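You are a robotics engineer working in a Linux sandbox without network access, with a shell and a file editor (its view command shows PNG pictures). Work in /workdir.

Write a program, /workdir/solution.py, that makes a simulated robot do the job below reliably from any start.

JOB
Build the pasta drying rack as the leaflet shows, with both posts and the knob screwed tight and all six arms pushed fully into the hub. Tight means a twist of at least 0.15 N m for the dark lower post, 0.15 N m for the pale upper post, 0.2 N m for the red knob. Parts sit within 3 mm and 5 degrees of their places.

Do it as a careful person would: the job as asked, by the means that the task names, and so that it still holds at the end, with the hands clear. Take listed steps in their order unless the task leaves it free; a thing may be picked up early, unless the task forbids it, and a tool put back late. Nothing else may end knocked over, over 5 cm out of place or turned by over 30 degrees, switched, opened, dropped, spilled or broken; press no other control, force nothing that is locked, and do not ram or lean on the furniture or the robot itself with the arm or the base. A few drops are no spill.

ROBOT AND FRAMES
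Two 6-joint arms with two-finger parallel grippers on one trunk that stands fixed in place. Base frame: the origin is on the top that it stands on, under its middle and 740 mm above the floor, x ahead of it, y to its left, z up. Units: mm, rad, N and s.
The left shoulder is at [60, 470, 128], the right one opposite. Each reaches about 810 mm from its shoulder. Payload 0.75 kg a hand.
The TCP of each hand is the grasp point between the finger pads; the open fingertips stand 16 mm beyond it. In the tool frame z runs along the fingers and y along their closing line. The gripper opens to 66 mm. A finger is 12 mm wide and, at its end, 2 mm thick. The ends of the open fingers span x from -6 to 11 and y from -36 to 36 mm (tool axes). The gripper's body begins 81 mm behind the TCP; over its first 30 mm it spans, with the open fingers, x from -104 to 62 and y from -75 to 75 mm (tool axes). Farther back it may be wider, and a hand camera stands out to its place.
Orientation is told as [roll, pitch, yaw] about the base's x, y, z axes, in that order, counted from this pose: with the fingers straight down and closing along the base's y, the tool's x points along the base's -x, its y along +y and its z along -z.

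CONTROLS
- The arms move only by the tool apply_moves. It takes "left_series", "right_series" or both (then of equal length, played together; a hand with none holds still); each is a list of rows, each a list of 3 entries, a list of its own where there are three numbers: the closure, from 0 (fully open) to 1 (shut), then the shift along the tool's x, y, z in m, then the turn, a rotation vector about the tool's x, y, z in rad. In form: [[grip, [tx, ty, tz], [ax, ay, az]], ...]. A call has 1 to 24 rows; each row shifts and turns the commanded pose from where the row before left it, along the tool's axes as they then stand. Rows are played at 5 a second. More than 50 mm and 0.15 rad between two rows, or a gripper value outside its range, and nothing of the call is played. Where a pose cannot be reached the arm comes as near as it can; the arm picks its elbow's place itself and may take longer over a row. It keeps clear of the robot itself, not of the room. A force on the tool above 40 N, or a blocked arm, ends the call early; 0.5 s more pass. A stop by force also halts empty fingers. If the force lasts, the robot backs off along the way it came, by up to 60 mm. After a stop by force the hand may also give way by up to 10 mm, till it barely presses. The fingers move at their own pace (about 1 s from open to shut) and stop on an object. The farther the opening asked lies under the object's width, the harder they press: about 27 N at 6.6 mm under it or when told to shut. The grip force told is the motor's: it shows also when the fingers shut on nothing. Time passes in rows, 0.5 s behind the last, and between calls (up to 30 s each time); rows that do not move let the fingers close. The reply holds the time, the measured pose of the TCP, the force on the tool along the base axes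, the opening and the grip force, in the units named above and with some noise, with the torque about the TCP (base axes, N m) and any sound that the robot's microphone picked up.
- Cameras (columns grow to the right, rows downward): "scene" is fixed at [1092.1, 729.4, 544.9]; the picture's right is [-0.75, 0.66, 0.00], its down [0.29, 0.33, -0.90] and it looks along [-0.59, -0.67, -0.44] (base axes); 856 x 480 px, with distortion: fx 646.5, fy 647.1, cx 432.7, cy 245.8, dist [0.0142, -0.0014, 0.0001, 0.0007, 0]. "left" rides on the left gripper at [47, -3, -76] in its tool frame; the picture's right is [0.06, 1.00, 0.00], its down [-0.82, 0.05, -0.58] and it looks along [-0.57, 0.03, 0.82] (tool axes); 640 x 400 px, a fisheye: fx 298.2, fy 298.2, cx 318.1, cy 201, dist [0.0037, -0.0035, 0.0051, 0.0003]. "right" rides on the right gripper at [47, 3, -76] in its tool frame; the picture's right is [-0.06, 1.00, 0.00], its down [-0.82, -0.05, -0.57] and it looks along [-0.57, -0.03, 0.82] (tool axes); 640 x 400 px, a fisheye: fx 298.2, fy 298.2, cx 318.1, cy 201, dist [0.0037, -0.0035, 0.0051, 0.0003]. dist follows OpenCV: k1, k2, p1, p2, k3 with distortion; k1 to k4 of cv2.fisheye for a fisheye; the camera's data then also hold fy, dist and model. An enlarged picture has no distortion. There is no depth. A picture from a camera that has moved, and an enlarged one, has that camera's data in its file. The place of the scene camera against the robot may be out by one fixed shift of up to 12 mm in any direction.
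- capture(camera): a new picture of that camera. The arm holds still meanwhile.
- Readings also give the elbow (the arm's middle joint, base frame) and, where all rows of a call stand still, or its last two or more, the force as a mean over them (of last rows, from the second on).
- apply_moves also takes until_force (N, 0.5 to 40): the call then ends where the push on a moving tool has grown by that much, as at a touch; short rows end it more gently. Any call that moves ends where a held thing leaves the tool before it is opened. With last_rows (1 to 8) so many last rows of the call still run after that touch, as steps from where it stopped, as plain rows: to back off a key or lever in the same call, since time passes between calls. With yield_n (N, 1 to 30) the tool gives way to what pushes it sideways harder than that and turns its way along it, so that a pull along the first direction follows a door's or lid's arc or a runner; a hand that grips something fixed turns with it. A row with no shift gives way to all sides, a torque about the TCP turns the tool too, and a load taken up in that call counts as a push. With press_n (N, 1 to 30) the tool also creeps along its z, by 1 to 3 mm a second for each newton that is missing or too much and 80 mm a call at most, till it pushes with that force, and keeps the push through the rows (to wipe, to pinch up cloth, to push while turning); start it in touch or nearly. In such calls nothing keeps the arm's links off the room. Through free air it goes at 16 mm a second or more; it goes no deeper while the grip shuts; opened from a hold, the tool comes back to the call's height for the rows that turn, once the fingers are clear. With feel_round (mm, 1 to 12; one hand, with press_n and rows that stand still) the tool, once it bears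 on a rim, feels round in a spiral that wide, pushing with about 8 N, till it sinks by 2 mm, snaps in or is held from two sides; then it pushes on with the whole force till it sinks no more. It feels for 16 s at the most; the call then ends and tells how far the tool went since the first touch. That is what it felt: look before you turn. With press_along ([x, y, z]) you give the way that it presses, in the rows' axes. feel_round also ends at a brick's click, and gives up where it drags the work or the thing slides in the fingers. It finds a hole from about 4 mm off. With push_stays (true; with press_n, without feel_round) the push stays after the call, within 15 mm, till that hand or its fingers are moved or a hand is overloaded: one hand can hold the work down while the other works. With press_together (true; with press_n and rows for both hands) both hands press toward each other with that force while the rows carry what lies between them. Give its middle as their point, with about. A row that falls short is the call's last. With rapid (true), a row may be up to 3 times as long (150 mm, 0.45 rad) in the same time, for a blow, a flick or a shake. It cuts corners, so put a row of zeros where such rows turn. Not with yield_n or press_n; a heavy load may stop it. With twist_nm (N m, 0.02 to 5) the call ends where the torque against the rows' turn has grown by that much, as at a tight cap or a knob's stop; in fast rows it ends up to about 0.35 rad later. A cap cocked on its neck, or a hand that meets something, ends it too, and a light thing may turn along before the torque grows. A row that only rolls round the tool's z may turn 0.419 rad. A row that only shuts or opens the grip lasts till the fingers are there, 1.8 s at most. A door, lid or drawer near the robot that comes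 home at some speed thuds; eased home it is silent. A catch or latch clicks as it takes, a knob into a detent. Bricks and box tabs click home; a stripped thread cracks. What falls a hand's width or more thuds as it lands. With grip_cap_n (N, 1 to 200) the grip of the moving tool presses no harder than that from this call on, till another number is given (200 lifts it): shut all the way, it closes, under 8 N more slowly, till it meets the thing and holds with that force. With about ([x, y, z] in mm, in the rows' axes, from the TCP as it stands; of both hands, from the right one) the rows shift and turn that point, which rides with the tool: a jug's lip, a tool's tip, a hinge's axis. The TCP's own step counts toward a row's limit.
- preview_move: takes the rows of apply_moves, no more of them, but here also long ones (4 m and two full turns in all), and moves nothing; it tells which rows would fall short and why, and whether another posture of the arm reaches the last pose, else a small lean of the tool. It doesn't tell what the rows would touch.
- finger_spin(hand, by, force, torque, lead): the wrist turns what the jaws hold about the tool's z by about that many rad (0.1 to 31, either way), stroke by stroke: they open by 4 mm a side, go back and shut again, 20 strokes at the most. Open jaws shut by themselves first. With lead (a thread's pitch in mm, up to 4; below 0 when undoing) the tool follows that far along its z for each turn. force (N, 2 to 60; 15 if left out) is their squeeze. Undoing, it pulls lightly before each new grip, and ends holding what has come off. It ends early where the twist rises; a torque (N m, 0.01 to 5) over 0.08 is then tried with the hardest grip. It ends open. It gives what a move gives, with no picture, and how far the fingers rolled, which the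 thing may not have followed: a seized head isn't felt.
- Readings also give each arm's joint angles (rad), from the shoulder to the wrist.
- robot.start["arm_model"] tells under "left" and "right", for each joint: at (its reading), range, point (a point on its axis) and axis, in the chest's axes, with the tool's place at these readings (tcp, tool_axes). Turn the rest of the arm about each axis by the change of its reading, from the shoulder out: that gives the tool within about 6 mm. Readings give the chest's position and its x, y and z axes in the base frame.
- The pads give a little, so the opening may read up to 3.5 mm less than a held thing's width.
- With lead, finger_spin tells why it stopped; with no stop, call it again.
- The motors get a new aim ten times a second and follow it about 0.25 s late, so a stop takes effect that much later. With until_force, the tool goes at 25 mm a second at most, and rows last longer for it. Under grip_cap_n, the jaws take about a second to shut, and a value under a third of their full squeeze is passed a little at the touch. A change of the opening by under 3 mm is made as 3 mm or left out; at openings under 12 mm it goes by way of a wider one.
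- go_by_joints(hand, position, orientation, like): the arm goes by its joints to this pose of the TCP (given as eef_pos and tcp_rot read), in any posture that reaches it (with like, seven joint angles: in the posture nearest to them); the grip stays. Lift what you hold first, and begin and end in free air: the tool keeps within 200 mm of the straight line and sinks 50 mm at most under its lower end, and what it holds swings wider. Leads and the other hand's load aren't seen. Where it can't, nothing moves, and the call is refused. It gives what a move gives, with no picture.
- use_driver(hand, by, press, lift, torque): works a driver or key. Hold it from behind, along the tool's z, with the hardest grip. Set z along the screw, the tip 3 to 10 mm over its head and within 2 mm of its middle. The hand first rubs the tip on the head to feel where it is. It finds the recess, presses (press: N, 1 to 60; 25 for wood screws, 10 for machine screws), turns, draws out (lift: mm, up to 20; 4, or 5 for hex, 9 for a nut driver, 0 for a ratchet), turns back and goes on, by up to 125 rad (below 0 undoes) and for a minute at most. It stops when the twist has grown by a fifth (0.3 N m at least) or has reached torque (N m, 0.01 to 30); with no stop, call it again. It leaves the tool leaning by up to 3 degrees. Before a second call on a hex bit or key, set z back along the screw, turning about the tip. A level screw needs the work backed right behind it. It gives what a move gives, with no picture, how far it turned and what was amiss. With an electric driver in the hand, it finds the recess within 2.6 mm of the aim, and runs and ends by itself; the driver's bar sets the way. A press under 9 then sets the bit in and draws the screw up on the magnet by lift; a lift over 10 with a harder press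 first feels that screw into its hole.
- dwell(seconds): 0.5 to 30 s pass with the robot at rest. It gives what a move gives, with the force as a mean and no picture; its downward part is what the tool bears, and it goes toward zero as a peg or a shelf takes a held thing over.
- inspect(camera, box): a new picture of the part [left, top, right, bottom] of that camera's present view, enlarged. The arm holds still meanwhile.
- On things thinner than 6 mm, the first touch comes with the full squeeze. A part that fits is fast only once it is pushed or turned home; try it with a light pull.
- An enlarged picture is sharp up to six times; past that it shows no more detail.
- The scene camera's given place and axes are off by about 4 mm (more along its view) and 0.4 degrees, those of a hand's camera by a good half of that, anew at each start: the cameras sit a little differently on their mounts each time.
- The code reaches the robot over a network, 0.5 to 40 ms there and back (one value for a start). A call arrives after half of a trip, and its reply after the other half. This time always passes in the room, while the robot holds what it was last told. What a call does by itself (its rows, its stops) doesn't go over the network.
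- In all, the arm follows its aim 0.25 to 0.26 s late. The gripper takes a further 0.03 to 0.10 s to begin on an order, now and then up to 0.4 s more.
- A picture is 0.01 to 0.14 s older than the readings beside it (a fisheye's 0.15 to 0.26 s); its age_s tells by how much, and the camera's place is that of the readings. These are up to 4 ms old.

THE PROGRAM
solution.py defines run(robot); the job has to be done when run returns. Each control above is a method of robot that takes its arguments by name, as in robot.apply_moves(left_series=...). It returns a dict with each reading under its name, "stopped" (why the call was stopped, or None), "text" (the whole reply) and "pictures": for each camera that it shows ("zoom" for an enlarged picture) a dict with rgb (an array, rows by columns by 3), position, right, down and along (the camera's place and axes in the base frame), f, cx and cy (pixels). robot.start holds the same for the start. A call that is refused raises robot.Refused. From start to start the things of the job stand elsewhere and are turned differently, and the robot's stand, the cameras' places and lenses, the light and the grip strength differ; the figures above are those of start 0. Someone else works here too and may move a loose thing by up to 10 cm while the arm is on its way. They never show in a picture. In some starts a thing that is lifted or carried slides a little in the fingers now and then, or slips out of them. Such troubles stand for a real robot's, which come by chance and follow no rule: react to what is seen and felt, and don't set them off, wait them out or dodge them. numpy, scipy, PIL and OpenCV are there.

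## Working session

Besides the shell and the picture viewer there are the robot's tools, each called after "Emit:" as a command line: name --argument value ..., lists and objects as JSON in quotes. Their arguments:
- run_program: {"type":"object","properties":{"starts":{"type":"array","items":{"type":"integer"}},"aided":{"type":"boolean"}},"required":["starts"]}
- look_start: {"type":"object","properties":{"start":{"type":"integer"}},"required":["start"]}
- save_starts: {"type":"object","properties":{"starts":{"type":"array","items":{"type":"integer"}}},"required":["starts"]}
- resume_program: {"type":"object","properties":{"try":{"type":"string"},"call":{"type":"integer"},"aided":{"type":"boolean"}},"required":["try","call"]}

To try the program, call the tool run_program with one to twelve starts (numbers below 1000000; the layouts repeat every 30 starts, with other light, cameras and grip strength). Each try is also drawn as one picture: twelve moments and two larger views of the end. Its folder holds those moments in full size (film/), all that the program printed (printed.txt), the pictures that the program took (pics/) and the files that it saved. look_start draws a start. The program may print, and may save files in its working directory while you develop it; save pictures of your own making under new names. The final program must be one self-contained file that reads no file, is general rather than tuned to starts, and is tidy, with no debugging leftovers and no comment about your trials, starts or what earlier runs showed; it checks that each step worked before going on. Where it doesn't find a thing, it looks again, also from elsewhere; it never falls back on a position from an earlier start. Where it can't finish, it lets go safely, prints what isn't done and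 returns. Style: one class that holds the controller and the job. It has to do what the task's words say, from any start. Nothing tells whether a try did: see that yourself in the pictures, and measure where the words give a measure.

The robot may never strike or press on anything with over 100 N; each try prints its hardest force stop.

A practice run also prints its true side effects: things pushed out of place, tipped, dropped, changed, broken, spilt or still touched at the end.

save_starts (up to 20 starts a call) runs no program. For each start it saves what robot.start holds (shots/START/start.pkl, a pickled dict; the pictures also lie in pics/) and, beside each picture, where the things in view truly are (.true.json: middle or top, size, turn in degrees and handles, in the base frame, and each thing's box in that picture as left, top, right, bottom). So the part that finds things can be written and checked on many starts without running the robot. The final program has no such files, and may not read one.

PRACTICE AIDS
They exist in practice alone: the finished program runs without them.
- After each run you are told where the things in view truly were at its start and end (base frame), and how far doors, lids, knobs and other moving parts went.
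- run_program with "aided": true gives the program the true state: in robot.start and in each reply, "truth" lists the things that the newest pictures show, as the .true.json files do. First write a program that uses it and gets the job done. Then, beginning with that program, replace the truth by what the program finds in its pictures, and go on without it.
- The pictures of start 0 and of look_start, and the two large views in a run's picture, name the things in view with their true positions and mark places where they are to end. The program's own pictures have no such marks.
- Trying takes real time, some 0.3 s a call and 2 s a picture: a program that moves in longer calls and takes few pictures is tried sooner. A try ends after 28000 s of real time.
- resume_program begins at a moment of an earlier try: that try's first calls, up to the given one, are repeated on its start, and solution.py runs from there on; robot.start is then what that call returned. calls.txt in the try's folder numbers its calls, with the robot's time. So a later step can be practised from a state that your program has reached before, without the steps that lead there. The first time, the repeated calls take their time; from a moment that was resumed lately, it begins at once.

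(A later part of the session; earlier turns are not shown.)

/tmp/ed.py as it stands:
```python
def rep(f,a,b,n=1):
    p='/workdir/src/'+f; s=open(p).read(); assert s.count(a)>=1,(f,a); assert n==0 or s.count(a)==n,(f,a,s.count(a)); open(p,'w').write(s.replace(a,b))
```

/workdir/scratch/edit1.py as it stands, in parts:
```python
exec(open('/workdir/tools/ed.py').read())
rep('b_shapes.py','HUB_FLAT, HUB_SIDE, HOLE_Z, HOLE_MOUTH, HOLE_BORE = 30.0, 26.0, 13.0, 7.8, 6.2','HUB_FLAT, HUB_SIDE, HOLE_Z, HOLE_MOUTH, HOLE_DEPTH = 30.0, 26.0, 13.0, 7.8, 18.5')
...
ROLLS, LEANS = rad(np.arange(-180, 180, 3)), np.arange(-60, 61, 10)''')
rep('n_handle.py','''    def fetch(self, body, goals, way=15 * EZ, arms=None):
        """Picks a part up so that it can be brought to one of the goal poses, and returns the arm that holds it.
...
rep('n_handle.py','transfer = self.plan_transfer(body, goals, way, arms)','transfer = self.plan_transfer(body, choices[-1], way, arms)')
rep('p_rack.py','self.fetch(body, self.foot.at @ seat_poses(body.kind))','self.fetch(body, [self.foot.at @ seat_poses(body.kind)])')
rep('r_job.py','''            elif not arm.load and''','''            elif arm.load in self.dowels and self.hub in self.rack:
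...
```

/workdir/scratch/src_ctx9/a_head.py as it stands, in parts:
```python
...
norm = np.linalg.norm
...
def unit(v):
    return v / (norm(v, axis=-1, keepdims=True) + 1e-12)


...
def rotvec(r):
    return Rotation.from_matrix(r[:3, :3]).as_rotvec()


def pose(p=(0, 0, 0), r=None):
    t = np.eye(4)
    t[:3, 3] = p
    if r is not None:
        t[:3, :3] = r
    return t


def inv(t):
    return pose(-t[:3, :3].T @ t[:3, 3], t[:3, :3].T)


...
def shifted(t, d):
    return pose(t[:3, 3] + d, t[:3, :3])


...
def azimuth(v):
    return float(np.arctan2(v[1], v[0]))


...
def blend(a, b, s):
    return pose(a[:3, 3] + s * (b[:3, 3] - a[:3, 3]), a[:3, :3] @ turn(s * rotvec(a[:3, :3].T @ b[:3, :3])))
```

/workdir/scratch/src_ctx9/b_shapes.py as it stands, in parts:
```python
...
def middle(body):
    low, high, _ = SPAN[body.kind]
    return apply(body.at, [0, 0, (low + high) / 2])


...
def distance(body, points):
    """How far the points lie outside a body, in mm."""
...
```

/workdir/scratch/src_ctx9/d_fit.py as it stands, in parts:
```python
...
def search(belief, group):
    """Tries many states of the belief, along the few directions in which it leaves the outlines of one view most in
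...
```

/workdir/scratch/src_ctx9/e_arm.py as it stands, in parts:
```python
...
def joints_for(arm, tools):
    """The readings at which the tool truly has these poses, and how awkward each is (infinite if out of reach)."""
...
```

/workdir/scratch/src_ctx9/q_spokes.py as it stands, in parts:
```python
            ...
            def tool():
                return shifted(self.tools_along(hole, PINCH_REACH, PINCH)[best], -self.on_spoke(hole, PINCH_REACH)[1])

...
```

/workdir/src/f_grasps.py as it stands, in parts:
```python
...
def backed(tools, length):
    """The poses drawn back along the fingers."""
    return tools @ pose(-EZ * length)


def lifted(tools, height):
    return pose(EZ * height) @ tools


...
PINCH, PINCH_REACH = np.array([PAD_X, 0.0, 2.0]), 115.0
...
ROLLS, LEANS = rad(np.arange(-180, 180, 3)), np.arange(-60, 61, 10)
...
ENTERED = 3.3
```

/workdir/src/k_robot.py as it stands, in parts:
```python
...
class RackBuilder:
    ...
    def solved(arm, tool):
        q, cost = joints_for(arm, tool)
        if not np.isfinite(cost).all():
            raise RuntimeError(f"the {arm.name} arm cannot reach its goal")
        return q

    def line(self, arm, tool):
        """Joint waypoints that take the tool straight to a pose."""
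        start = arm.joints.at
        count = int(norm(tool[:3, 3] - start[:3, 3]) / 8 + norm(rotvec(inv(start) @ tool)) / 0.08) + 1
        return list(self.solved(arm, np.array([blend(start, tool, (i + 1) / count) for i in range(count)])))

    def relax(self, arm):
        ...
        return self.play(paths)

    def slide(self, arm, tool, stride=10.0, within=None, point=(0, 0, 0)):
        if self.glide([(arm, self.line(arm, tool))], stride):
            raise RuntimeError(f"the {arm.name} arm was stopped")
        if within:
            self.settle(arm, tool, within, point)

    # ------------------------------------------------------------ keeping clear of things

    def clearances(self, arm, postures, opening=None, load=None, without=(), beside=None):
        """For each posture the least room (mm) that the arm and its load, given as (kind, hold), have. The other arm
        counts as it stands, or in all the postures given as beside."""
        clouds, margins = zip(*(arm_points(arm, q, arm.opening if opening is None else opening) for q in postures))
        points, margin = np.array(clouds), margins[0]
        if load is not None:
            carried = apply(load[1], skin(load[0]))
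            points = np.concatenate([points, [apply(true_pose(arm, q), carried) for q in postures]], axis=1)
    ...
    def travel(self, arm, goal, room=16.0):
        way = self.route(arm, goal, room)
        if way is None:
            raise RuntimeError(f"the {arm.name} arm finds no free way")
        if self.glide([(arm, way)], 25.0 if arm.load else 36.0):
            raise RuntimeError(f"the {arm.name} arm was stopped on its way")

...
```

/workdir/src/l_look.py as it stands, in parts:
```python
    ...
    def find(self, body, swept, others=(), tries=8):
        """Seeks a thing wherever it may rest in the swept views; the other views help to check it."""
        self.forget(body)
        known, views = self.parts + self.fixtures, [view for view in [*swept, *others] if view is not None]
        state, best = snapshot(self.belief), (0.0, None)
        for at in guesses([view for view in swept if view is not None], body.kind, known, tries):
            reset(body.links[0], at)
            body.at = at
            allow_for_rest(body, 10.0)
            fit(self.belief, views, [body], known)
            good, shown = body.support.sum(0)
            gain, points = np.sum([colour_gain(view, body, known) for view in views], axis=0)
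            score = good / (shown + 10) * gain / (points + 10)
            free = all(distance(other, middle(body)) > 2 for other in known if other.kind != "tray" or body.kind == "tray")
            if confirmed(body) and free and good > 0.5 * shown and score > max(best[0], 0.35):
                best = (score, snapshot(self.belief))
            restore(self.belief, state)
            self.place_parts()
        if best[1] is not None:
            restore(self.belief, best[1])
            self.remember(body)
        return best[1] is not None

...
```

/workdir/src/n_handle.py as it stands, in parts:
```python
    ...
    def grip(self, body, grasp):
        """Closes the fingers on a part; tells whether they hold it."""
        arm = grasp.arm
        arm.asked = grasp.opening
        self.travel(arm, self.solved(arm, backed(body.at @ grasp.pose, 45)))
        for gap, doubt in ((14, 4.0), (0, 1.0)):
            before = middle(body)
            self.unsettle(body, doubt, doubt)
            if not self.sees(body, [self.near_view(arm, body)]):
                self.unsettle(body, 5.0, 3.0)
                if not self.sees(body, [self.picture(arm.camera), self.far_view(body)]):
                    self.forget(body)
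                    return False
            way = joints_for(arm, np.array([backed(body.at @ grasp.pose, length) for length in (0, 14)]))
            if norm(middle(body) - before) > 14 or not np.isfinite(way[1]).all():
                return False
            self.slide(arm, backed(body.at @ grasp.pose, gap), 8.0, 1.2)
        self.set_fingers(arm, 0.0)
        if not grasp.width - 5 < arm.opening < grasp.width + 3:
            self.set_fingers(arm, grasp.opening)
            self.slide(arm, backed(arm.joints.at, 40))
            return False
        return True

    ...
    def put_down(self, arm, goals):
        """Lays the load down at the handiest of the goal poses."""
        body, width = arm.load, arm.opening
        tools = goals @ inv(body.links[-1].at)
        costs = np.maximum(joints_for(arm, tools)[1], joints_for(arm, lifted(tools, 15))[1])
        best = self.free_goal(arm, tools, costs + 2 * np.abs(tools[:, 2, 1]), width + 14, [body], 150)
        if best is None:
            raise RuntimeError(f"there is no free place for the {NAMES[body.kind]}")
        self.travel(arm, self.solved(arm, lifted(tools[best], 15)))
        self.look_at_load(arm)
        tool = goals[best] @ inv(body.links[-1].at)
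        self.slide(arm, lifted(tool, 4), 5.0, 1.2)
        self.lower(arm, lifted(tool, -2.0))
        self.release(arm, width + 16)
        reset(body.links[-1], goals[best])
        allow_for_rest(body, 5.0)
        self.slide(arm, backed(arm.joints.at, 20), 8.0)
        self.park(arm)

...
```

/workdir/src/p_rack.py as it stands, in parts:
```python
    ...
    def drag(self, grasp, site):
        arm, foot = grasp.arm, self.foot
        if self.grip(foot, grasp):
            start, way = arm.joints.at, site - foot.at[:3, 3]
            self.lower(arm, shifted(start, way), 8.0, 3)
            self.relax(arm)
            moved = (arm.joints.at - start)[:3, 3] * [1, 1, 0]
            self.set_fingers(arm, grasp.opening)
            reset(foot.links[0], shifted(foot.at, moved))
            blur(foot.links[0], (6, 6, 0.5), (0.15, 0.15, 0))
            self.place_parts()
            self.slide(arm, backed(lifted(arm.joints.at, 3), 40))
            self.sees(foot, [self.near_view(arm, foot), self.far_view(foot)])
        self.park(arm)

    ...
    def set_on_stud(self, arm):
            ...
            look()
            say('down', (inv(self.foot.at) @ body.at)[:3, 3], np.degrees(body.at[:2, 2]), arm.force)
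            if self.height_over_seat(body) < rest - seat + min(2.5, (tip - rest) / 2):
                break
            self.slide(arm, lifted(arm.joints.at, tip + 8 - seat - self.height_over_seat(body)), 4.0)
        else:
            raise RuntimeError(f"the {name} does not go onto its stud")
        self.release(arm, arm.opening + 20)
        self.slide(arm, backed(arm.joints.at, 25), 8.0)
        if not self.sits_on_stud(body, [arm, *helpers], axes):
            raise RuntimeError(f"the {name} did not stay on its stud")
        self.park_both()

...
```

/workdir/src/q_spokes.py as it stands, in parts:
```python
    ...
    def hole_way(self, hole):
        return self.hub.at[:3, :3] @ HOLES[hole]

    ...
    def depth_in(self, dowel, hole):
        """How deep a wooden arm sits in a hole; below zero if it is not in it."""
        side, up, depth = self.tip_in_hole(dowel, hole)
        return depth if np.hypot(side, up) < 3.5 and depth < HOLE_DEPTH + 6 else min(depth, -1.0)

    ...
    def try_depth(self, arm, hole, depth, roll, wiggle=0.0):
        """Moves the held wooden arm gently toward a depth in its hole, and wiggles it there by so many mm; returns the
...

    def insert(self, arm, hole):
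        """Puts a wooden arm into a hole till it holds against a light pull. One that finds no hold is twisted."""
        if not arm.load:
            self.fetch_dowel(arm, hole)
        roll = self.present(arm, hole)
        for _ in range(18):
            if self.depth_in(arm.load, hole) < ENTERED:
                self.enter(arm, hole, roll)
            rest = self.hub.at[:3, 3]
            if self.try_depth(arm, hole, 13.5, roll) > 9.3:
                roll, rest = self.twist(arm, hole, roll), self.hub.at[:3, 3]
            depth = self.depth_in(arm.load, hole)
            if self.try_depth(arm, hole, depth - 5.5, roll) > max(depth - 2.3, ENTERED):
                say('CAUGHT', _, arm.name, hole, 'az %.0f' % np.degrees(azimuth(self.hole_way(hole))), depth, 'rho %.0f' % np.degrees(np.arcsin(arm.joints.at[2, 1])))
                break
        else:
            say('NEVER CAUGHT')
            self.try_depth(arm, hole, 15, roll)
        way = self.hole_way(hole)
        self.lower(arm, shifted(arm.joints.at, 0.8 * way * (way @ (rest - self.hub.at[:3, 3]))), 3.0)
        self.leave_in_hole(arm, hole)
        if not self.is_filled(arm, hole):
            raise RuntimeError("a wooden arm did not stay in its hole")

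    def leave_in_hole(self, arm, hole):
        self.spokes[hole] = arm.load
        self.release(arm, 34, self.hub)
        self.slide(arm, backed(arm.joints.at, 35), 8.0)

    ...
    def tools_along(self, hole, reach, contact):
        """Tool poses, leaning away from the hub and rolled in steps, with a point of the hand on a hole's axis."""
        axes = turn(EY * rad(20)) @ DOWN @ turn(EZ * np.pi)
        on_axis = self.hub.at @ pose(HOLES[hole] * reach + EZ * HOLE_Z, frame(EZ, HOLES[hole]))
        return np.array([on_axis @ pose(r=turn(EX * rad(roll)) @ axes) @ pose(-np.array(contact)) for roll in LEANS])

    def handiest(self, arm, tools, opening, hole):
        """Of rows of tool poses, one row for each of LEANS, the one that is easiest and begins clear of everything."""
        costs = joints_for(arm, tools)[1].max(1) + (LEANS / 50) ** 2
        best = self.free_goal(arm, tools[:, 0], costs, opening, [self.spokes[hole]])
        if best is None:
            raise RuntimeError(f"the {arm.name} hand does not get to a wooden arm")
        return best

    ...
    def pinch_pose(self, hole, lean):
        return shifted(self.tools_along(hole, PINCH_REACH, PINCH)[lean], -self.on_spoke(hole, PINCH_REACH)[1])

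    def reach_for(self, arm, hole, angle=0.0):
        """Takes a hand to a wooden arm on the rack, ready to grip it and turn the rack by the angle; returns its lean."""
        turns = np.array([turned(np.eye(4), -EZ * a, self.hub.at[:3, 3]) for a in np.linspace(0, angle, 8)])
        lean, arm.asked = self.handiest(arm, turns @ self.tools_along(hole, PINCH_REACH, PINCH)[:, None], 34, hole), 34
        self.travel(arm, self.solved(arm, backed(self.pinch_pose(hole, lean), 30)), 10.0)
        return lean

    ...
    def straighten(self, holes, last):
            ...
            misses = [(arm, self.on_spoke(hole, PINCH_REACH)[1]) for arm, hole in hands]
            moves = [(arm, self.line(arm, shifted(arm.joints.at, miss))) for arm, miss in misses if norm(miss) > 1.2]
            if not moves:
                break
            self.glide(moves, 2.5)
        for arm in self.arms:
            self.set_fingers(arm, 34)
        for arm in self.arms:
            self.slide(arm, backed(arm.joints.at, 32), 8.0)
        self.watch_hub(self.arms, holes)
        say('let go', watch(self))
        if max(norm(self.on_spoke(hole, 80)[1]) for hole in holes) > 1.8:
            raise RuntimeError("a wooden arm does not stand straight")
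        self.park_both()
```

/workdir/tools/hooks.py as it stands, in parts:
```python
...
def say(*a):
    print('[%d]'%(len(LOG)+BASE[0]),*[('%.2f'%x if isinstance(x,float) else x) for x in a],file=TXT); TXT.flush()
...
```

```bash
cd /workdir; cp -r src scratch/src_ctx10
cat > /tmp/p1.py <<'E'
exec(open('/workdir/tools/ed.py').read())
# tolerant line + back_off
rep('k_robot.py','''        """Joint waypoints that take the tool straight to a pose."""
        start = arm.joints.at
        count = int(norm(tool[:3, 3] - start[:3, 3]) / 8 + norm(rotvec(inv(start) @ tool)) / 0.08) + 1
        return list(self.solved(arm, np.array([blend(start, tool, (i + 1) / count) for i in range(count)])))
''','''        """Joint waypoints that take the tool to a pose, as straight as its reach allows."""
        start = arm.joints.at
        count = int(norm(tool[:3, 3] - start[:3, 3]) / 8 + norm(rotvec(inv(start) @ tool)) / 0.08) + 1
        way, costs = joints_for(arm, np.array([blend(start, tool, (i + 1) / count) for i in range(count)]))
        return [*way[np.isfinite(costs)][:-1], self.solved(arm, tool)]
''')
rep('k_robot.py','''    # ------------------------------------------------------------ keeping clear of things
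''','''    def back_off(self, arm, length):
        """Draws the open hand back along its fingers, and toward its shoulder if its reach demands that."""
        inward = unit(arm.shoulder - arm.joints.at[:3, 3]) * [1, 1, 0]
        inward -= arm.joints.at[:3, 1] * (inward @ arm.joints.at[:3, 1])
        tools = np.array([shifted(backed(arm.joints.at, length * share), inward * aside)
                          for share in (1, 0.7, 0.4) for aside in (0, 4, 8, 12)])
        self.slide(arm, tools[np.isfinite(joints_for(arm, tools)[1]).argmax()], 8.0)

    # ------------------------------------------------------------ keeping clear of things
''')
rep('q_spokes.py','self.slide(arm, backed(arm.joints.at, 35), 8.0)','self.back_off(arm, 35)')
rep('q_spokes.py','self.slide(arm, backed(arm.joints.at, 32), 8.0)','self.back_off(arm, 32)')
rep('p_rack.py','self.slide(arm, backed(arm.joints.at, 25), 8.0)','self.back_off(arm, 25)')
rep('p_rack.py','self.slide(arm, backed(lifted(arm.joints.at, 3), 40))','self.back_off(arm, 40)')
rep('n_handle.py','self.slide(arm, backed(arm.joints.at, 40))','self.back_off(arm, 40)')
rep('n_handle.py','self.slide(arm, backed(arm.joints.at, 20), 8.0)','self.back_off(arm, 20)')
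# reach_for checks the backed pose
rep('q_spokes.py','''        lean, arm.asked = self.handiest(arm, turns @ self.tools_along(hole, PINCH_REACH, PINCH)[:, None], 34, hole), 34
        self.travel(arm, self.solved(arm, backed(self.pinch_pose(hole, lean), 30)), 10.0)
''','''        pinches = np.array([self.pinch_pose(hole, lean) for lean in range(len(LEANS))])[:, None]
        lean, arm.asked = self.handiest(arm, np.hstack([turns @ pinches, backed(pinches, 30)]), 34, hole), 34
        self.travel(arm, self.solved(arm, backed(pinches[lean, 0], 30)), 10.0)
''')
# pull test
rep('q_spokes.py','''    def insert(self, arm, hole):''','''    def holds_fast(self, arm, hole, roll, rest):
        """Pulls on the held wooden arm till it slides in its hole, or till the hub leans after it from its rest."""
        depth, way = self.depth_in(arm.load, hole), self.hole_way(hole)
        for pull in (6, 8, 10):
            lean = way @ (self.hub.at[:3, 3] - rest)
            if self.try_depth(arm, hole, depth - pull + min(lean, 0), roll) < max(depth - 2.3, ENTERED):
                return False
            if way @ (self.hub.at[:3, 3] - rest) > 1.5:
                break
        return True

    def insert(self, arm, hole):''')
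rep('q_spokes.py','''            depth = self.depth_in(arm.load, hole)
            if self.try_depth(arm, hole, depth - 5.5, roll) > max(depth - 2.3, ENTERED):
                say('CAUGHT', _, arm.name, hole, 'az %.0f' % np.degrees(azimuth(self.hole_way(hole))), depth, 'rho''','''            if self.holds_fast(arm, hole, roll, rest):
                say('CAUGHT', _, arm.name, hole, 'az %.0f' % np.degrees(azimuth(self.hole_way(hole))), self.depth_in(arm.load, hole), 'rho''')
# find with the rack on the foot
rep('l_look.py','''            free = all(distance(other, middle(body)) > 2 for other in known if other.kind != "tray" or body.kind == "tray")
''','''            free = all(distance(other, middle(body)) > 2 for other in known
                       if other not in self.rack[1:] and (other.kind != "tray" or body.kind == "tray"))
''')
E
python3 /tmp/p1.py; grep -a -B2 -A12 "STOP" runs/027_start11/log.txt | cut -c1-220 | head -50
```

```text
[179]   look 0.4s foot-[[11/75]/[0/44]][0.8 3.3 0. ] dark+[[2/164]/[117/117]][ 0.9  3.3 -7.2] tool 0.6 0.0
[179] gap 1 -6.57 [438.08  52.66  -0.75] [0.03 0.09] [0.1  0.09]
[182]   STOP stopped in row 11 (left hand): the held thing left the tool; the commanded pose is now the measured one
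[182]   end [ 1.07  4.23 -1.88] T [ 0.1   0.21 -0.02] F [ 5.6 -5.2  7.8] 0.00
[182] TROUBLE add_to_rack the fingers have lost the part that they were turning Traceback (most recent call last):
  File "solution.py", line 2430, in persist
    return step(*arguments)
  File "solution.py", line 2055, in add_to_rack
    self.screw_tight(body)
    ~~~~~~~~~~~~~~~~^^^^^^
  File "solution.py", line 2037, in screw_tight
    self.turn_once(arm, tools(), width, 4.5 * (gap - done * advance > THREADS[body.kind] - 1.8))
    ~~~~~~~~~~~~~~^^^^^^^^^^^^^^^^^^^^^^^^^^^^^^^^^^^^^^^^^^^^^^^^^^^^^^^^^^^^^^^^^^^^^^^^^^^^^^
  File "solution.py", line 2010, in turn_once
    raise RuntimeError("the fingers have lost the part that they were turning")
```

```bash
cd /workdir; grep -a -E "push |STOP|pushed" runs/027_start3/log.txt | cut -c1-150 | head -60
```

```text
[172]   STOP stopped in row 16 (right hand): the held thing left the tool; the commanded pose is now the measured one
[605]   STOP stopped in row 15 (right hand): the held thing left the tool; the commanded pose is now the measured one
[638]   STOP stopped in row 7 (right hand): the held thing left the tool; the commanded pose is now the measured one
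[813] push [6. 6.] [ 2.72 -0.32] [13.63 14.24] [12, 9] 
[814] push [6. 6.] [ 3.66 -0.29] [13.63 14.24] [19, 9] 
[815] push [9. 9.] [ 5.13 -0.  ] [13.63 14.24] [20, 11] 
[816] push [9. 9.] [6.58 0.05] [13.63 14.24] [24, 11] 
[817] push [9. 9.] [8.15 0.05] [13.63 14.24] [22, 11] 
[818] push [9. 9.] [10.06  0.05] [13.63 14.24] [27, 12] 
[819] push [9. 9.] [10.69 -0.37] [13.63 14.24] [24, 12] 
[820] push [12. 12.] [11.95 -0.35] [13.63 14.24] [30, 14] 
[821] push [12. 12.] [12.87 -0.87] [13.63 14.24] [32, 14] 
[822] push [15. 15.] [13.84 -1.56] [13.63 14.24] [33, 20] 
[823] push [17.64 18.  ] [16.16 -1.66] [13.63 14.24] [35, 19] 
[824] push [17.57 18.  ] [18.81 -1.59] [13.63 14.24] [36, 19] 
[825] push [17.57 18.  ] [21.64 -1.5 ] [13.63 14.24] [37, 19] 
[826] push [17.57 18.  ] [24.27 -1.48] [13.63 14.24] [38, 19] 
[827]   STOP stopped in row 4 (left hand): the force on the tool passed its limit at 40 N (the readings are from after the stop); the commanded pose i
[827] push [17.57 18.  ] [24.44 -2.02] [13.63 14.24] [10, 9] 
[834] pushed hub [370.3 -51.5 216. ] yaw 112.6 depth [18.1 17.6] off80 [-3.  -3.1] [1.2 2.8] |F| [3, 5]
[1031] push [6. 6.] [0.24 0.06] [13.76 13.8 ] [13, 16] 
[1032] push [9. 9.] [1.47 0.2 ] [13.76 13.8 ] [16, 18] 
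[1033] push [9. 9.] [1.47 0.47] [13.76 13.8 ] [17, 17] 
[1034] push [12. 12.] [3.91 4.82] [13.76 13.8 ] [17, 17] 
[1035] push [12. 12.] [4.46 8.01] [13.76 13.8 ] [26, 17] 
[1036] push [12. 12.] [ 5.04 10.43] [13.76 13.8 ] [27, 17] 
[1037] push [12. 12.] [ 5.68 11.19] [13.76 13.8 ] [27, 20] 
[1038] push [12. 12.] [ 6.18 11.1 ] [13.76 13.8 ] [27, 19] 
[1039] push [15. 15.] [ 9.25 11.77] [13.76 13.8 ] [28, 18] 
[1040] push [15. 15.] [12.25 12.04] [13.76 13.8 ] [29, 18] 
[1041] push [15. 15.] [12.64 11.4 ] [13.76 13.8 ] [33, 22] 
[1042] push [18. 18.] [12.86 11.27] [13.76 13.8 ] [34, 23] 
[1043]   STOP stopped in row 4 (left hand): the force on the tool passed its limit at 40 N (the readings are from after the stop); the commanded pose 
[1043] push [21. 21.] [12.09 10.64] [13.76 13.8 ] [7, 6] 
[1050] pushed hub [370.7 -50.7 216.1] yaw 104.4 depth [18.7 18.7] off80 [-2.2  0.2] [ 0.7 -0.1] |F| [4, 2]
[1342] push [6. 6.] [0.46 0.24] [13.96  6.71] [10, 14] 
[1343] push [9. 9.] [1.12 0.8 ] [13.96  6.71] [18, 15] 
[1344] push [9. 9.] [1.21 0.95] [13.96  6.71] [16, 20] 
[1345] push [12. 12.] [2.32 1.17] [13.96  6.71] [21, 18] 
[1346] push [12. 12.] [3.82 1.08] [13.96  6.71] [24, 19] 
[1347] push [12. 12.] [5.15 1.57] [13.96  6.71] [24, 19] 
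[1348] push [12. 12.] [8.18 1.92] [13.96  6.71] [15, 18] 
[1349] push [12. 12.] [9.53 2.15] [13.96  6.71] [24, 18] 
[1350] push [12. 12.] [10.41  2.35] [13.96  6.71] [24, 20] 
[1351] push [15. 15.] [11.9   5.15] [13.96  6.71] [29, 19] 
[1352] push [15. 15.] [12.25  5.15] [13.96  6.71] [33, 22] 
[1353] push [18. 18.] [12.34  4.96] [13.96  6.71] [36, 28] 
[1354] push [18. 21.] [12.14  5.08] [13.96  6.71] [35, 29] 
[1355] push [18. 24.] [12.19  5.03] [13.96  6.71] [33, 27] 
[1356] push [18. 27.] [12.34  4.94] [13.96  6.71] [32, 30] 
[1357] push [18. 30.] [12.35  5.13] [13.96  6.71] [32, 35] 
[1367] pushed hub [374.3 -52.2 216. ] yaw 103.7 depth [18.5 18.7] off80 [-2.4 -0.5] [ 0.8 -0.5] |F| [2, 11]
```

```bash
cd /workdir; python3 - <<'E'
import re,glob
tot=0;bad=[]
for f in sorted(glob.glob('runs/027_start*/log.txt')):
    L=open(f,errors='ignore').read().split('\n')
    prev=None
    for i,l in enumerate(L):
        if re.match(r'\[\d+\] gap',l):
            tot+=1; lk=L[i-1]; g=float(l.split()[3])
            two='look' in L[i-2]
            if re.search(r'[a-z]-\[',lk) or two or g<0 or (prev is not None and g>prev+0.5 and g<4.5): bad.append((f.split('/')[1][4:],l.split()[0],prev,g,two,re.sub(r'\[ ?-?\d+\.\d* +-?\d+\.\d* +-?\d+\.\d* *\]','',lk)[18:130]))
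            prev=g
print(tot,len(bad))
for b in bad[:70]: print(*b)
E
sed -n 1,287p src/d_fit.py | grep -n -A14 "def confirmed"
```

```text
286 105
start1 [154] 0.1 3.02 False foot+[[112/113]/[0/0]] dark+[[212/229]/[131/165]] tool 0.0 0.8
start1 [282] 0.57 4.33 False foot-[[0/0]/[0/0]] dark-[[0/0]/[0/0]] pale+[[161/163]/[92/93]] tool 0.0 0.6
start1 [303] 4.33 2.85 False foot-[[0/0]/[0/0]] dark-[[0/0]/[0/0]] pale+[[172/176]/[106/108]] tool 0.0 0.6
start1 [320] 2.85 1.51 False foot-[[0/0]/[0/0]] dark-[[0/0]/[0/0]] pale+[[172/173]/[112/116]] tool 0.0 0.3
start1 [329] 1.51 0.63 False foot-[[0/0]/[0/0]] dark-[[0/0]/[0/0]] pale+[[176/179]/[108/110]] tool 0.0 0.8
start1 [339] 0.63 0.99 False foot-[[0/0]/[0/0]] dark-[[0/0]/[0/0]] pale+[[171/174]/[97/98]] tool 0.0 2.0
start1 [473] 0.99 6.31 False pale-[[1/2]/[1/3]] hub+[[230/234]/[198/225]] knob+[[176/209]/[145/176]] tool 0.0 0.8
start1 [484] 6.31 5.01 False pale-[[0/3]/[1/2]] hub+[[219/229]/[216/236]] knob+[[171/206]/[148/179]] tool 0.0 2.3
start1 [497] 5.01 3.84 False pale-[[0/2]/[0/2]] hub+[[242/244]/[230/243]] knob+[[170/208]/[146/177]] tool 0.0 3.7
start1 [505] 3.84 2.52 False pale-[[0/0]/[0/0]] hub+[[226/235]/[253/260]] knob+[[174/208]/[157/180]] tool 0.0 1.1
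start1 [520] 2.52 1.33 False pale-[[0/0]/[0/0]] hub+[[236/242]/[248/261]] knob+[[169/202]/[165/192]] tool 0.0 0.7
start1 [530] 1.33 0.48 False pale-[[0/0]/[0/0]] hub+[[244/253]/[259/269]] knob+[[175/207]/[169/196]] tool 0.0 0.4
start1 [539] 0.48 0.06 False pale-[[0/0]/[0/0]] hub+[[244/254]/[255/267]] knob+[[165/202]/[148/184]] tool 0.0 0.8
start1 [546] 0.06 0.03 False pale-[[0/0]/[0/0]] hub+[[255/256]/[248/260]] knob+[[166/206]/[133/167]] tool 0.0 0.5
start10 [260] 0.6 3.71 False foot-[[0/0]/[0/0]] dark-[[0/0]/[0/0]] pale+[[159/163]/[159/161]] tool 0.4 0.0
start10 [279] 3.71 2.22 False foot-[[0/0]/[0/0]] dark-[[0/0]/[0/0]] pale+[[165/170]/[161/162]] tool 0.3 0.0
start10 [300] 2.22 0.61 False foot-[[0/0]/[0/0]] dark-[[0/0]/[0/0]] pale+[[169/172]/[159/159]] tool 0.1 0.0
start10 [310] 0.61 0.45 False foot-[[0/0]/[0/0]] dark-[[0/0]/[0/0]] pale+[[167/171]/[162/162]] tool 0.7 0.0
start11 [179] 0.68 -6.57 False foot-[[11/75]/[0/44]] dark+[[2/164]/[117/117]] tool 0.6 0.0
start13 [195] 0.79 0.8 True foot+[[83/83]/[22/23]] dark+[[186/232]/[152/158]] tool 0.3 0.0
start13 [303] 0.89 4.25 False foot+[[60/60]/[0/0]] dark-[[11/11]/[0/0]] pale+[[183/194]/[137/145]] tool 0.3 0.0
start13 [314] 4.25 3.04 False foot+[[58/59]/[0/0]] dark-[[10/11]/[0/0]] pale+[[180/193]/[138/143]] tool 0.8 0.0
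start13 [322] 3.04 1.75 False foot+[[56/57]/[0/0]] dark-[[9/11]/[0/0]] pale+[[183/193]/[142/146]] tool 0.7 0.0
start13 [331] 1.75 0.96 False foot+[[60/60]/[0/0]] dark-[[12/14]/[0/0]] pale+[[181/193]/[137/144]] tool 0.4 0.0
start13 [337] 0.96 0.55 False foot+[[59/59]/[0/0]] dark-[[12/14]/[0/0]] pale+[[179/194]/[144/155]] tool 0.4 0.0
start13 [343] 0.55 0.55 False foot+[[59/59]/[0/0]] dark-[[12/14]/[0/0]] pale+[[180/193]/[145/155]] tool 0.1 0.0
start13 [559] 0.55 6.22 False pale-[[0/2]/[7/11]] hub+[[199/205]/[204/262]] knob+[[132/188]/[84/92]] tool 0.5 0.0
start13 [571] 6.22 4.8 False pale-[[0/3]/[10/12]] hub+[[196/197]/[208/267]] knob+[[138/199]/[81/90]] tool 0.5 0.0
start13 [582] 4.8 3.33 False pale-[[0/0]/[13/14]] hub+[[207/209]/[219/266]] knob+[[130/190]/[82/89]] tool 0.2 0.0
start14 [287] 0.42 4.26 False foot-[[0/0]/[0/0]] dark-[[0/0]/[0/0]] pale+[[164/166]/[130/131]] tool 0.0 0.1
start14 [299] 4.26 2.77 False foot-[[0/0]/[0/0]] dark-[[0/0]/[0/0]] pale+[[172/174]/[130/130]] tool 0.0 0.2
start14 [311] 2.77 1.53 False foot-[[0/0]/[0/0]] dark-[[0/0]/[0/0]] pale+[[167/174]/[129/130]] tool 0.0 2.0
start14 [352] 1.53 1.05 False foot-[[0/0]/[0/0]] dark-[[0/0]/[0/0]] pale+[[193/195]/[120/121]] tool 0.1 7.1
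start14 [562] 0.77 0.76 True pale+[[0/0]/[32/32]] hub+[[152/242]/[121/187]] knob+[[184/207]/[104/112]] tool 0.0 1.6
start17 [301] 0.55 4.16 False foot-[[0/0]/[0/0]] dark-[[0/0]/[0/0]] pale+[[166/173]/[140/143]] tool 0.0 0.1
start17 [319] 4.16 2.88 False foot-[[0/0]/[0/0]] dark-[[0/0]/[0/0]] pale+[[167/172]/[129/131]] tool 0.0 0.1
start17 [333] 2.88 1.37 False foot-[[0/0]/[0/0]] dark-[[0/0]/[0/0]] pale+[[162/167]/[163/166]] tool 0.0 0.2
start17 [346] 1.37 0.37 False foot-[[0/0]/[0/0]] dark-[[0/0]/[0/0]] pale+[[164/167]/[120/128]] tool 0.0 1.6
start17 [354] 0.37 0.54 False foot-[[0/0]/[0/0]] dark-[[0/0]/[0/0]] pale+[[166/171]/[127/137]] tool 0.0 1.2
start17 [483] 0.54 6.22 False pale-[[2/6]/[1/3]] hub+[[134/134]/[249/253]] knob+[[142/198]/[80/103]] tool 0.0 0.3
start17 [495] 6.22 4.95 False pale-[[0/2]/[4/5]] hub+[[167/168]/[271/278]] knob+[[149/193]/[42/66]] tool 0.0 0.4
start17 [504] 4.95 3.65 False pale-[[0/2]/[6/8]] hub+[[177/178]/[270/276]] knob+[[139/187]/[55/79]] tool 0.0 0.2
start17 [512] 3.65 2.31 False pale-[[0/1]/[7/7]] hub+[[187/194]/[272/277]] knob+[[137/181]/[53/76]] tool 0.0 0.1
start17 [520] 2.31 0.98 False pale-[[0/0]/[7/7]] hub+[[195/200]/[267/271]] knob+[[143/188]/[57/78]] tool 0.0 0.1
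start17 [528] 0.98 0.11 False pale-[[0/0]/[10/10]] hub+[[202/205]/[264/268]] knob+[[145/188]/[55/80]] tool 0.0 0.6
start17 [542] 0.11 -1.29 True pale+[[0/0]/[14/14]] hub+[[70/139]/[144/234]] knob+[[123/151]/[32/55]] tool 0.0 2.8
start17 [555] -1.29 -6.36 False pale-[[0/0]/[4/12]] hub-[[65/130]/[129/263]] knob+[[75/110]/[55/95]] tool 0.0 4.9
start17 [598] -6.36 0.02 True pale+[[0/0]/[19/19]] hub+[[110/218]/[191/285]] knob+[[167/194]/[134/162]] tool 0.0 0.7
start19 [182] 0.03 -0.02 False foot+[[102/104]/[0/0]] dark+[[204/211]/[168/168]] tool 0.0 0.4
start19 [191] -0.02 -0.12 False foot+[[82/87]/[0/0]] dark+[[210/213]/[165/165]] tool 0.0 2.8
start19 [430] 1.0 6.54 False pale-[[0/3]/[1/3]] hub+[[223/223]/[262/267]] knob+[[160/198]/[141/162]] tool 0.1 2.4
start19 [439] 6.54 5.1 False pale-[[0/0]/[2/4]] hub+[[149/149]/[271/276]] knob+[[136/172]/[140/156]] tool 0.1 6.8
start19 [448] 5.1 4.06 False pale-[[0/0]/[0/2]] hub+[[216/224]/[254/265]] knob+[[168/210]/[140/155]] tool 0.0 6.4
start19 [456] 4.06 2.72 False pale-[[0/0]/[0/0]] hub+[[202/202]/[260/262]] knob+[[170/206]/[142/159]] tool 0.1 2.5
start19 [468] 2.72 1.48 False pale-[[0/0]/[0/0]] hub+[[230/231]/[248/252]] knob+[[166/200]/[132/153]] tool 0.0 1.3
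start19 [483] 1.48 0.62 False pale-[[0/0]/[0/0]] hub+[[231/232]/[246/254]] knob+[[167/202]/[135/159]] tool 0.0 0.7
start19 [492] 0.62 0.14 False pale-[[0/0]/[0/0]] hub+[[74/157]/[189/255]] knob+[[185/219]/[126/144]] tool 0.0 0.2
start19 [504] 0.14 2.53 False pale-[[0/0]/[0/0]] hub+[[17/107]/[177/261]] knob+[[36/152]/[131/154]] tool 0.0 0.7
start19 [545] 2.53 0.68 True pale-[[0/0]/[0/0]] hub+[[71/165]/[191/306]] knob+[[162/191]/[163/181]] tool 0.0 0.5
start2 [238] 0.68 3.99 False foot-[[0/0]/[0/0]] dark-[[0/0]/[0/0]] pale+[[161/165]/[160/160]] tool 0.2 0.0
start2 [249] 3.99 2.5 False foot-[[0/0]/[0/0]] dark-[[0/0]/[0/0]] pale+[[130/150]/[157/157]] tool 0.5 0.0
start2 [260] 2.5 1.17 False foot-[[0/0]/[0/0]] dark-[[0/0]/[0/0]] pale+[[121/146]/[160/161]] tool 0.4 0.0
start2 [268] 1.17 0.27 False foot-[[0/0]/[0/0]] dark-[[0/0]/[0/0]] pale+[[114/148]/[162/163]] tool 0.4 0.0
start2 [276] 0.27 0.16 False foot-[[0/0]/[0/0]] dark-[[0/0]/[0/0]] pale+[[113/150]/[162/164]] tool 0.6 0.0
start3 [288] 0.5 4.39 False foot+[[58/58]/[0/0]] dark+[[25/28]/[0/0]] pale+[[192/205]/[100/101]] tool 0.0 0.6
start3 [535] 1.03 6.16 False pale-[[0/3]/[2/2]] hub+[[147/149]/[217/272]] knob+[[191/234]/[105/115]] tool 0.1 0.4
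start3 [547] 6.16 4.73 False pale-[[0/3]/[1/2]] hub+[[153/157]/[243/293]] knob+[[188/231]/[86/111]] tool 0.1 0.1
start3 [559] 4.73 3.27 False pale-[[0/0]/[0/2]] hub+[[148/150]/[229/266]] knob+[[192/233]/[87/111]] tool 0.0 0.8
start3 [570] 3.27 1.95 False pale-[[0/0]/[0/0]] hub+[[161/162]/[217/257]] knob+[[199/236]/[91/113]] tool 0.0 0.7
start3 [590] 1.95 0.58 False pale-[[0/0]/[0/0]] hub+[[174/181]/[242/281]] knob+[[199/233]/[91/113]] tool 0.0 0.1
284:def confirmed(body):
285-    """Whether at least one view of the last fit bore the body out."""
286-    good, shown = body.support.T
287-    return bool(((good >= 14) & (good > 0.6 * shown)).any())
```

```bash
cd /workdir; python3 - <<'E'
import re,glob
for f in sorted(glob.glob('runs/027_start*/log.txt')):
    L=open(f,errors='ignore').read().split('\n'); out=[]; az=[]
    for l in L:
        w=l.split()
        if len(w)<3: continue
        if w[1]=='stroke': out.append('\n   %s a=%.2f t%s:'%(w[2][0],1.25*(int(w[3])-1)/48,w[4][:2]))
        if w[1]=='held': out.append('H' if w[2]=='True' else 'free')
        if w[1]=='gap': out.append('%sx%.1f'%(w[2],float(w[3])))
        if w[1]=='CAUGHT' and len(az)<1: az.append(w[6])
    print(f.split('/')[1][4:],az,' '.join(out))
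E
```

```text
start1 ['99'] 
   r a=0.42 t16: free 1x4.3 1x3.5 1x0.1 1x3.0 1x3.0 1x2.3 1x2.4 1x1.3 1x1.0 1x0.6 1x0.4 1x0.6 
   r a=0.47 t48: H 3x4.3 3x2.9 3x1.5 2x0.6 2x1.0 
   r a=0.42 t48: H 3x6.3 3x5.0 3x3.8 3x2.5 3x1.3 2x0.5 2x0.1 2x0.0
start10 ['92'] 
   l a=0.47 t16: free 1x5.1 1x4.7 1x4.2 1x3.7 1x3.2 1x2.7 1x2.3 1x1.8 1x1.3 1x0.9 1x0.6 1x0.6 1x0.6 
   l a=0.52 t48: H 3x3.7 3x2.2 3x0.6 2x0.5 
   l a=0.47 t56: H 3x6.3 3x4.9 3x3.5 3x2.1 3x0.8 2x0.4 2x0.4
start11 [] 
   l a=0.44 t24: free 1x5.2 1x4.8 1x4.3 1x3.9 1x3.4 1x3.0 1x2.6 1x2.2 1x1.7 1x1.3 1x0.9 1x0.7 1x-6.6
start13 ['98'] 
   l a=0.47 t32: free 1x5.1 1x4.7 1x4.2 1x3.8 1x3.3 1x3.0 1x2.5 1x2.1 1x1.6 1x1.1 1x0.8 1x0.8 1x0.9 
   l a=0.44 t24: H 
   l a=0.42 t24: H 3x4.2 3x3.0 3x1.8 2x1.0 2x0.6 2x0.6 
   l a=0.47 t48: H 
   l a=0.47 t48: H 3x6.2 3x4.8 3x3.3 3x2.0 3x0.6 2x0.2
start14 ['84'] 
   r a=0.39 t24: free 1x5.0 1x5.0 1x4.5 1x4.1 1x3.8 1x3.3 1x2.8 1x2.6 1x2.2 1x1.8 1x1.4 1x1.0 1x0.6 1x0.5 1x0.4 
   r a=0.47 t48: H 3x4.3 3x2.8 3x1.5 
   r a=0.47 t40: H 2x1.1 
   r a=0.42 t48: H 3x6.7 3x5.4 3x4.2 3x2.9 3x1.7 2x0.8 2x0.8
start17 ['91'] 
   r a=0.44 t32: free 1x5.1 1x4.7 1x4.2 1x3.8 1x3.4 1x2.9 1x2.5 1x2.0 1x1.5 1x0.8 1x0.6 1x0.5 1x0.6 
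   r a=0.44 t40: H 3x4.2 3x2.9 3x1.4 2x0.4 2x0.5 
   r a=0.44 t56: H 3x6.2 3x5.0 3x3.6 3x2.3 3x1.0 2x0.1 2x-1.3 2x-6.4 
   r a=0.42 t40: H 2x0.0
start19 ['114'] 
   r a=0.47 t16: free 1x4.8 1x4.3 1x3.7 1x3.1 1x2.7 1x2.2 1x1.7 1x1.3 1x0.8 1x0.3 1x0.0 1x-0.0 1x-0.1 
   r a=0.42 t24: H 3x4.9 3x3.6 3x2.4 3x1.1 2x1.0 
   r a=0.42 t40: H 3x6.5 3x5.1 3x4.1 3x2.7 3x1.5 2x0.6 2x0.1 2x2.5 
   r a=0.52 t48: H 2x0.7
start2 ['105'] 
   l a=0.47 t40: H 3x4.3 3x2.8 3x1.4 2x0.7 2x0.7 
   l a=0.47 t40: H 3x4.0 3x2.5 3x1.2 2x0.3 2x0.2 
   l a=0.42 t40: H 3x6.6 3x5.3 3x4.0 3x2.9 3x1.6 2x0.7 2x0.4 2x0.3
start3 ['114'] 
   r a=1.17 t0.: free 1x4.3 1x3.2 1x2.0 1x1.2 1x0.5 1x0.5 
   r a=1.17 t0.: free 1x0.5 1x0.5 
   r a=0.44 t24: H 3x4.4 3x3.2 3x2.0 3x1.1 2x1.0 
   r a=0.47 t48: H 3x6.2 3x4.7 3x3.3 3x1.9 3x0.6 2x2.7 
   r a=0.52 t48: H 
   r a=0.47 t24: H 2x0.5
start5 ['97'] 
   r a=0.34 t48: free 1x5.3 1x5.0 1x4.5 1x4.5 1x4.1 1x3.6 1x3.4 1x3.1 1x2.8 1x2.4 1x2.2 1x1.6 1x1.5 1x1.2 1x0.8 1x0.8 1x0.8 
   l a=0.36 t40: H 3x4.4 3x3.3 3x2.2 3x1.0 2x0.5 2x0.3 
   l a=0.42 t56: H 3x6.3 3x5.0 3x3.7 3x2.5 3x1.2 2x0.5 2x0.1 2x0.2
start8 ['100'] 
   r a=0.49 t16: free 1x5.1 1x4.5 1x4.0 1x3.4 1x2.9 1x2.4 1x1.9 1x1.4 1x0.9 1x0.3 1x0.1 1x0.2 
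   l a=0.44 t24: H 3x4.2 3x3.0 3x1.8 2x0.9 2x0.8 
   l a=0.42 t40: H 3x6.5 3x5.2 3x4.0 3x2.7 3x1.4 2x0.6 2x0.2 2x0.2
start9 ['106'] 
   l a=0.47 t16: free 1x5.2 1x4.8 1x4.3 1x3.8 1x3.3 1x2.9 1x2.5 1x2.0 1x1.5 1x1.1 1x0.6 1x0.7 1x0.6 
   l a=0.49 t40: H 3x4.0 3x2.4 3x0.9 2x0.4 2x0.4 
   l a=0.44 t48: H 3x6.4 3x5.1 3x3.8 3x2.4 3x1.1 2x0.3 2x0.3
```

```bash
cd /workdir; for r in 024 025 026 027; do for d in runs/${r}_start*; do grep -a -H -E "slipped out|left the tool|thud" $d/log.txt | grep -a -v "raise" | cut -c6-130; done; done | head -60
```

```text
024_start1/log.txt:[45]   STOP stopped in row 12 (left hand): the held thing left the tool; the commanded pose is now the mea
024_start12/log.txt:[45]   STOP stopped in row 19 (left hand): the held thing left the tool; the commanded pose is now the me
024_start15/log.txt:[133]   STOP stopped in row 14 (right hand): the held thing left the tool; the commanded pose is now the 
024_start2/log.txt:[177]   STOP stopped in row 11 (left hand): the held thing left the tool; the commanded pose is now the me
024_start2/log.txt:[755]   TEXT ['heard: thud']
024_start2/log.txt:[1127]   TEXT ['heard: thud']
024_start5/log.txt:[45]   STOP stopped in row 9 (right hand): the held thing left the tool; the commanded pose is now the mea
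024_start5/log.txt:[66]   STOP stopped in row 8 (right hand): the held thing left the tool; the commanded pose is now the mea
024_start5/log.txt:[84]   STOP stopped in row 10 (right hand): the held thing left the tool; the commanded pose is now the me
024_start6/log.txt:[51]   STOP stopped in row 14 (right hand): the held thing left the tool; the commanded pose is now the me
024_start7/log.txt:[43]   STOP stopped in row 14 (left hand): the held thing left the tool; the commanded pose is now the mea
024_start7/log.txt:[63]   STOP stopped in row 8 (left hand): the held thing left the tool; the commanded pose is now the meas
024_start7/log.txt:[82]   STOP stopped in row 8 (left hand): the held thing left the tool; the commanded pose is now the meas
024_start7/log.txt:[98]   STOP stopped in row 11 (left hand): the held thing left the tool; the commanded pose is now the mea
024_start7/log.txt:[115]   STOP stopped in row 13 (left hand): the held thing left the tool; the commanded pose is now the me
025_start1/log.txt:[50]   STOP stopped in row 10 (left hand): the held thing left the tool; the commanded pose is now the mea
025_start12/log.txt:[46]   STOP stopped in row 18 (left hand): the held thing left the tool; the commanded pose is now the me
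025_start13/log.txt:[41]   STOP stopped in row 13 (left hand): the held thing left the tool; the commanded pose is now the me
025_start15/log.txt:[125]   STOP stopped in row 20 (right hand): the held thing left the tool; the commanded pose is now the 
025_start4/log.txt:[562]   STOP stopped in row 15 (left hand): the held thing left the tool; the commanded pose is now the me
025_start4/log.txt:[649]   TEXT ['heard: thud']
025_start7/log.txt:[43]   STOP stopped in row 15 (left hand): the held thing left the tool; the commanded pose is now the mea
025_start7/log.txt:[63]   STOP stopped in row 7 (left hand): the held thing left the tool; the commanded pose is now the meas
025_start7/log.txt:[83]   STOP stopped in row 10 (left hand): the held thing left the tool; the commanded pose is now the mea
025_start7/log.txt:[106]   STOP stopped in row 15 (left hand): the held thing left the tool; the commanded pose is now the me
026_start0/log.txt:[42]   STOP stopped in row 18 (left hand): the held thing left the tool; the commanded pose is now the mea
026_start16/log.txt:[45]   STOP stopped in row 11 (left hand): the held thing left the tool; the commanded pose is now the me
026_start19/log.txt:[52]   STOP stopped in row 17 (left hand): the held thing left the tool; the commanded pose is now the me
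026_start5/log.txt:[45]   STOP stopped in row 9 (right hand): the held thing left the tool; the commanded pose is now the mea
026_start5/log.txt:[65]   STOP stopped in row 10 (right hand): the held thing left the tool; the commanded pose is now the me
026_start5/log.txt:[85]   STOP stopped in row 9 (right hand): the held thing left the tool; the commanded pose is now the mea
026_start5/log.txt:[104]   STOP stopped in row 12 (right hand): the held thing left the tool; the commanded pose is now the m
026_start8/log.txt:[856]   TEXT ['heard: thud']
026_start9/log.txt:[54]   STOP stopped in row 9 (left hand): the held thing left the tool; the commanded pose is now the meas
027_start1/log.txt:[44]   STOP stopped in row 10 (left hand): the held thing left the tool; the commanded pose is now the mea
027_start11/log.txt:[182]   STOP stopped in row 11 (left hand): the held thing left the tool; the commanded pose is now the m
027_start13/log.txt:[45]   STOP stopped in row 14 (left hand): the held thing left the tool; the commanded pose is now the me
027_start14/log.txt:[318]   STOP stopped in row 24 (right hand): the held thing left the tool; the commanded pose is now the 
027_start14/log.txt:[1070]   TEXT ['heard: thud']
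027_start17/log.txt:[561]   STOP stopped in row 9 (right hand): the held thing left the tool; the commanded pose is now the m
027_start19/log.txt:[506]   STOP stopped in row 9 (right hand): the held thing left the tool; the commanded pose is now the m
027_start19/log.txt:[1033]   TEXT ['heard: thud']
027_start3/log.txt:[172]   STOP stopped in row 16 (right hand): the held thing left the tool; the commanded pose is now the m
027_start3/log.txt:[605]   STOP stopped in row 15 (right hand): the held thing left the tool; the commanded pose is now the m
027_start3/log.txt:[638]   STOP stopped in row 7 (right hand): the held thing left the tool; the commanded pose is now the me
027_start5/log.txt:[66]   STOP stopped in row 7 (right hand): the held thing left the tool; the commanded pose is now the mea
027_start5/log.txt:[109]   STOP stopped in row 10 (right hand): the held thing left the tool; the commanded pose is now the m
027_start5/log.txt:[137]   STOP stopped in row 9 (right hand): the held thing left the tool; the commanded pose is now the me
027_start5/log.txt:[160]   STOP stopped in row 12 (right hand): the held thing left the tool; the commanded pose is now the m
027_start5/log.txt:[746]   TEXT ['heard: thud']
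027_start8/log.txt:[848]   TEXT ['heard: thud']
027_start8/log.txt:[849]   TEXT ['heard: thud']
027_start9/log.txt:[48]   STOP stopped in row 7 (left hand): the held thing left the tool; the commanded pose is now the meas
027_start9/log.txt:[70]   STOP stopped in row 9 (left hand): the held thing left the tool; the commanded pose is now the meas
027_start9/log.txt:[95]   STOP stopped in row 8 (left hand): the held thing left the tool; the commanded pose is now the meas
027_start9/log.txt:[114]   STOP stopped in row 8 (left hand): the held thing left the tool; the commanded pose is now the mea
027_start9/log.txt:[138]   STOP stopped in row 12 (left hand): the held thing left the tool; the commanded pose is now the me
```

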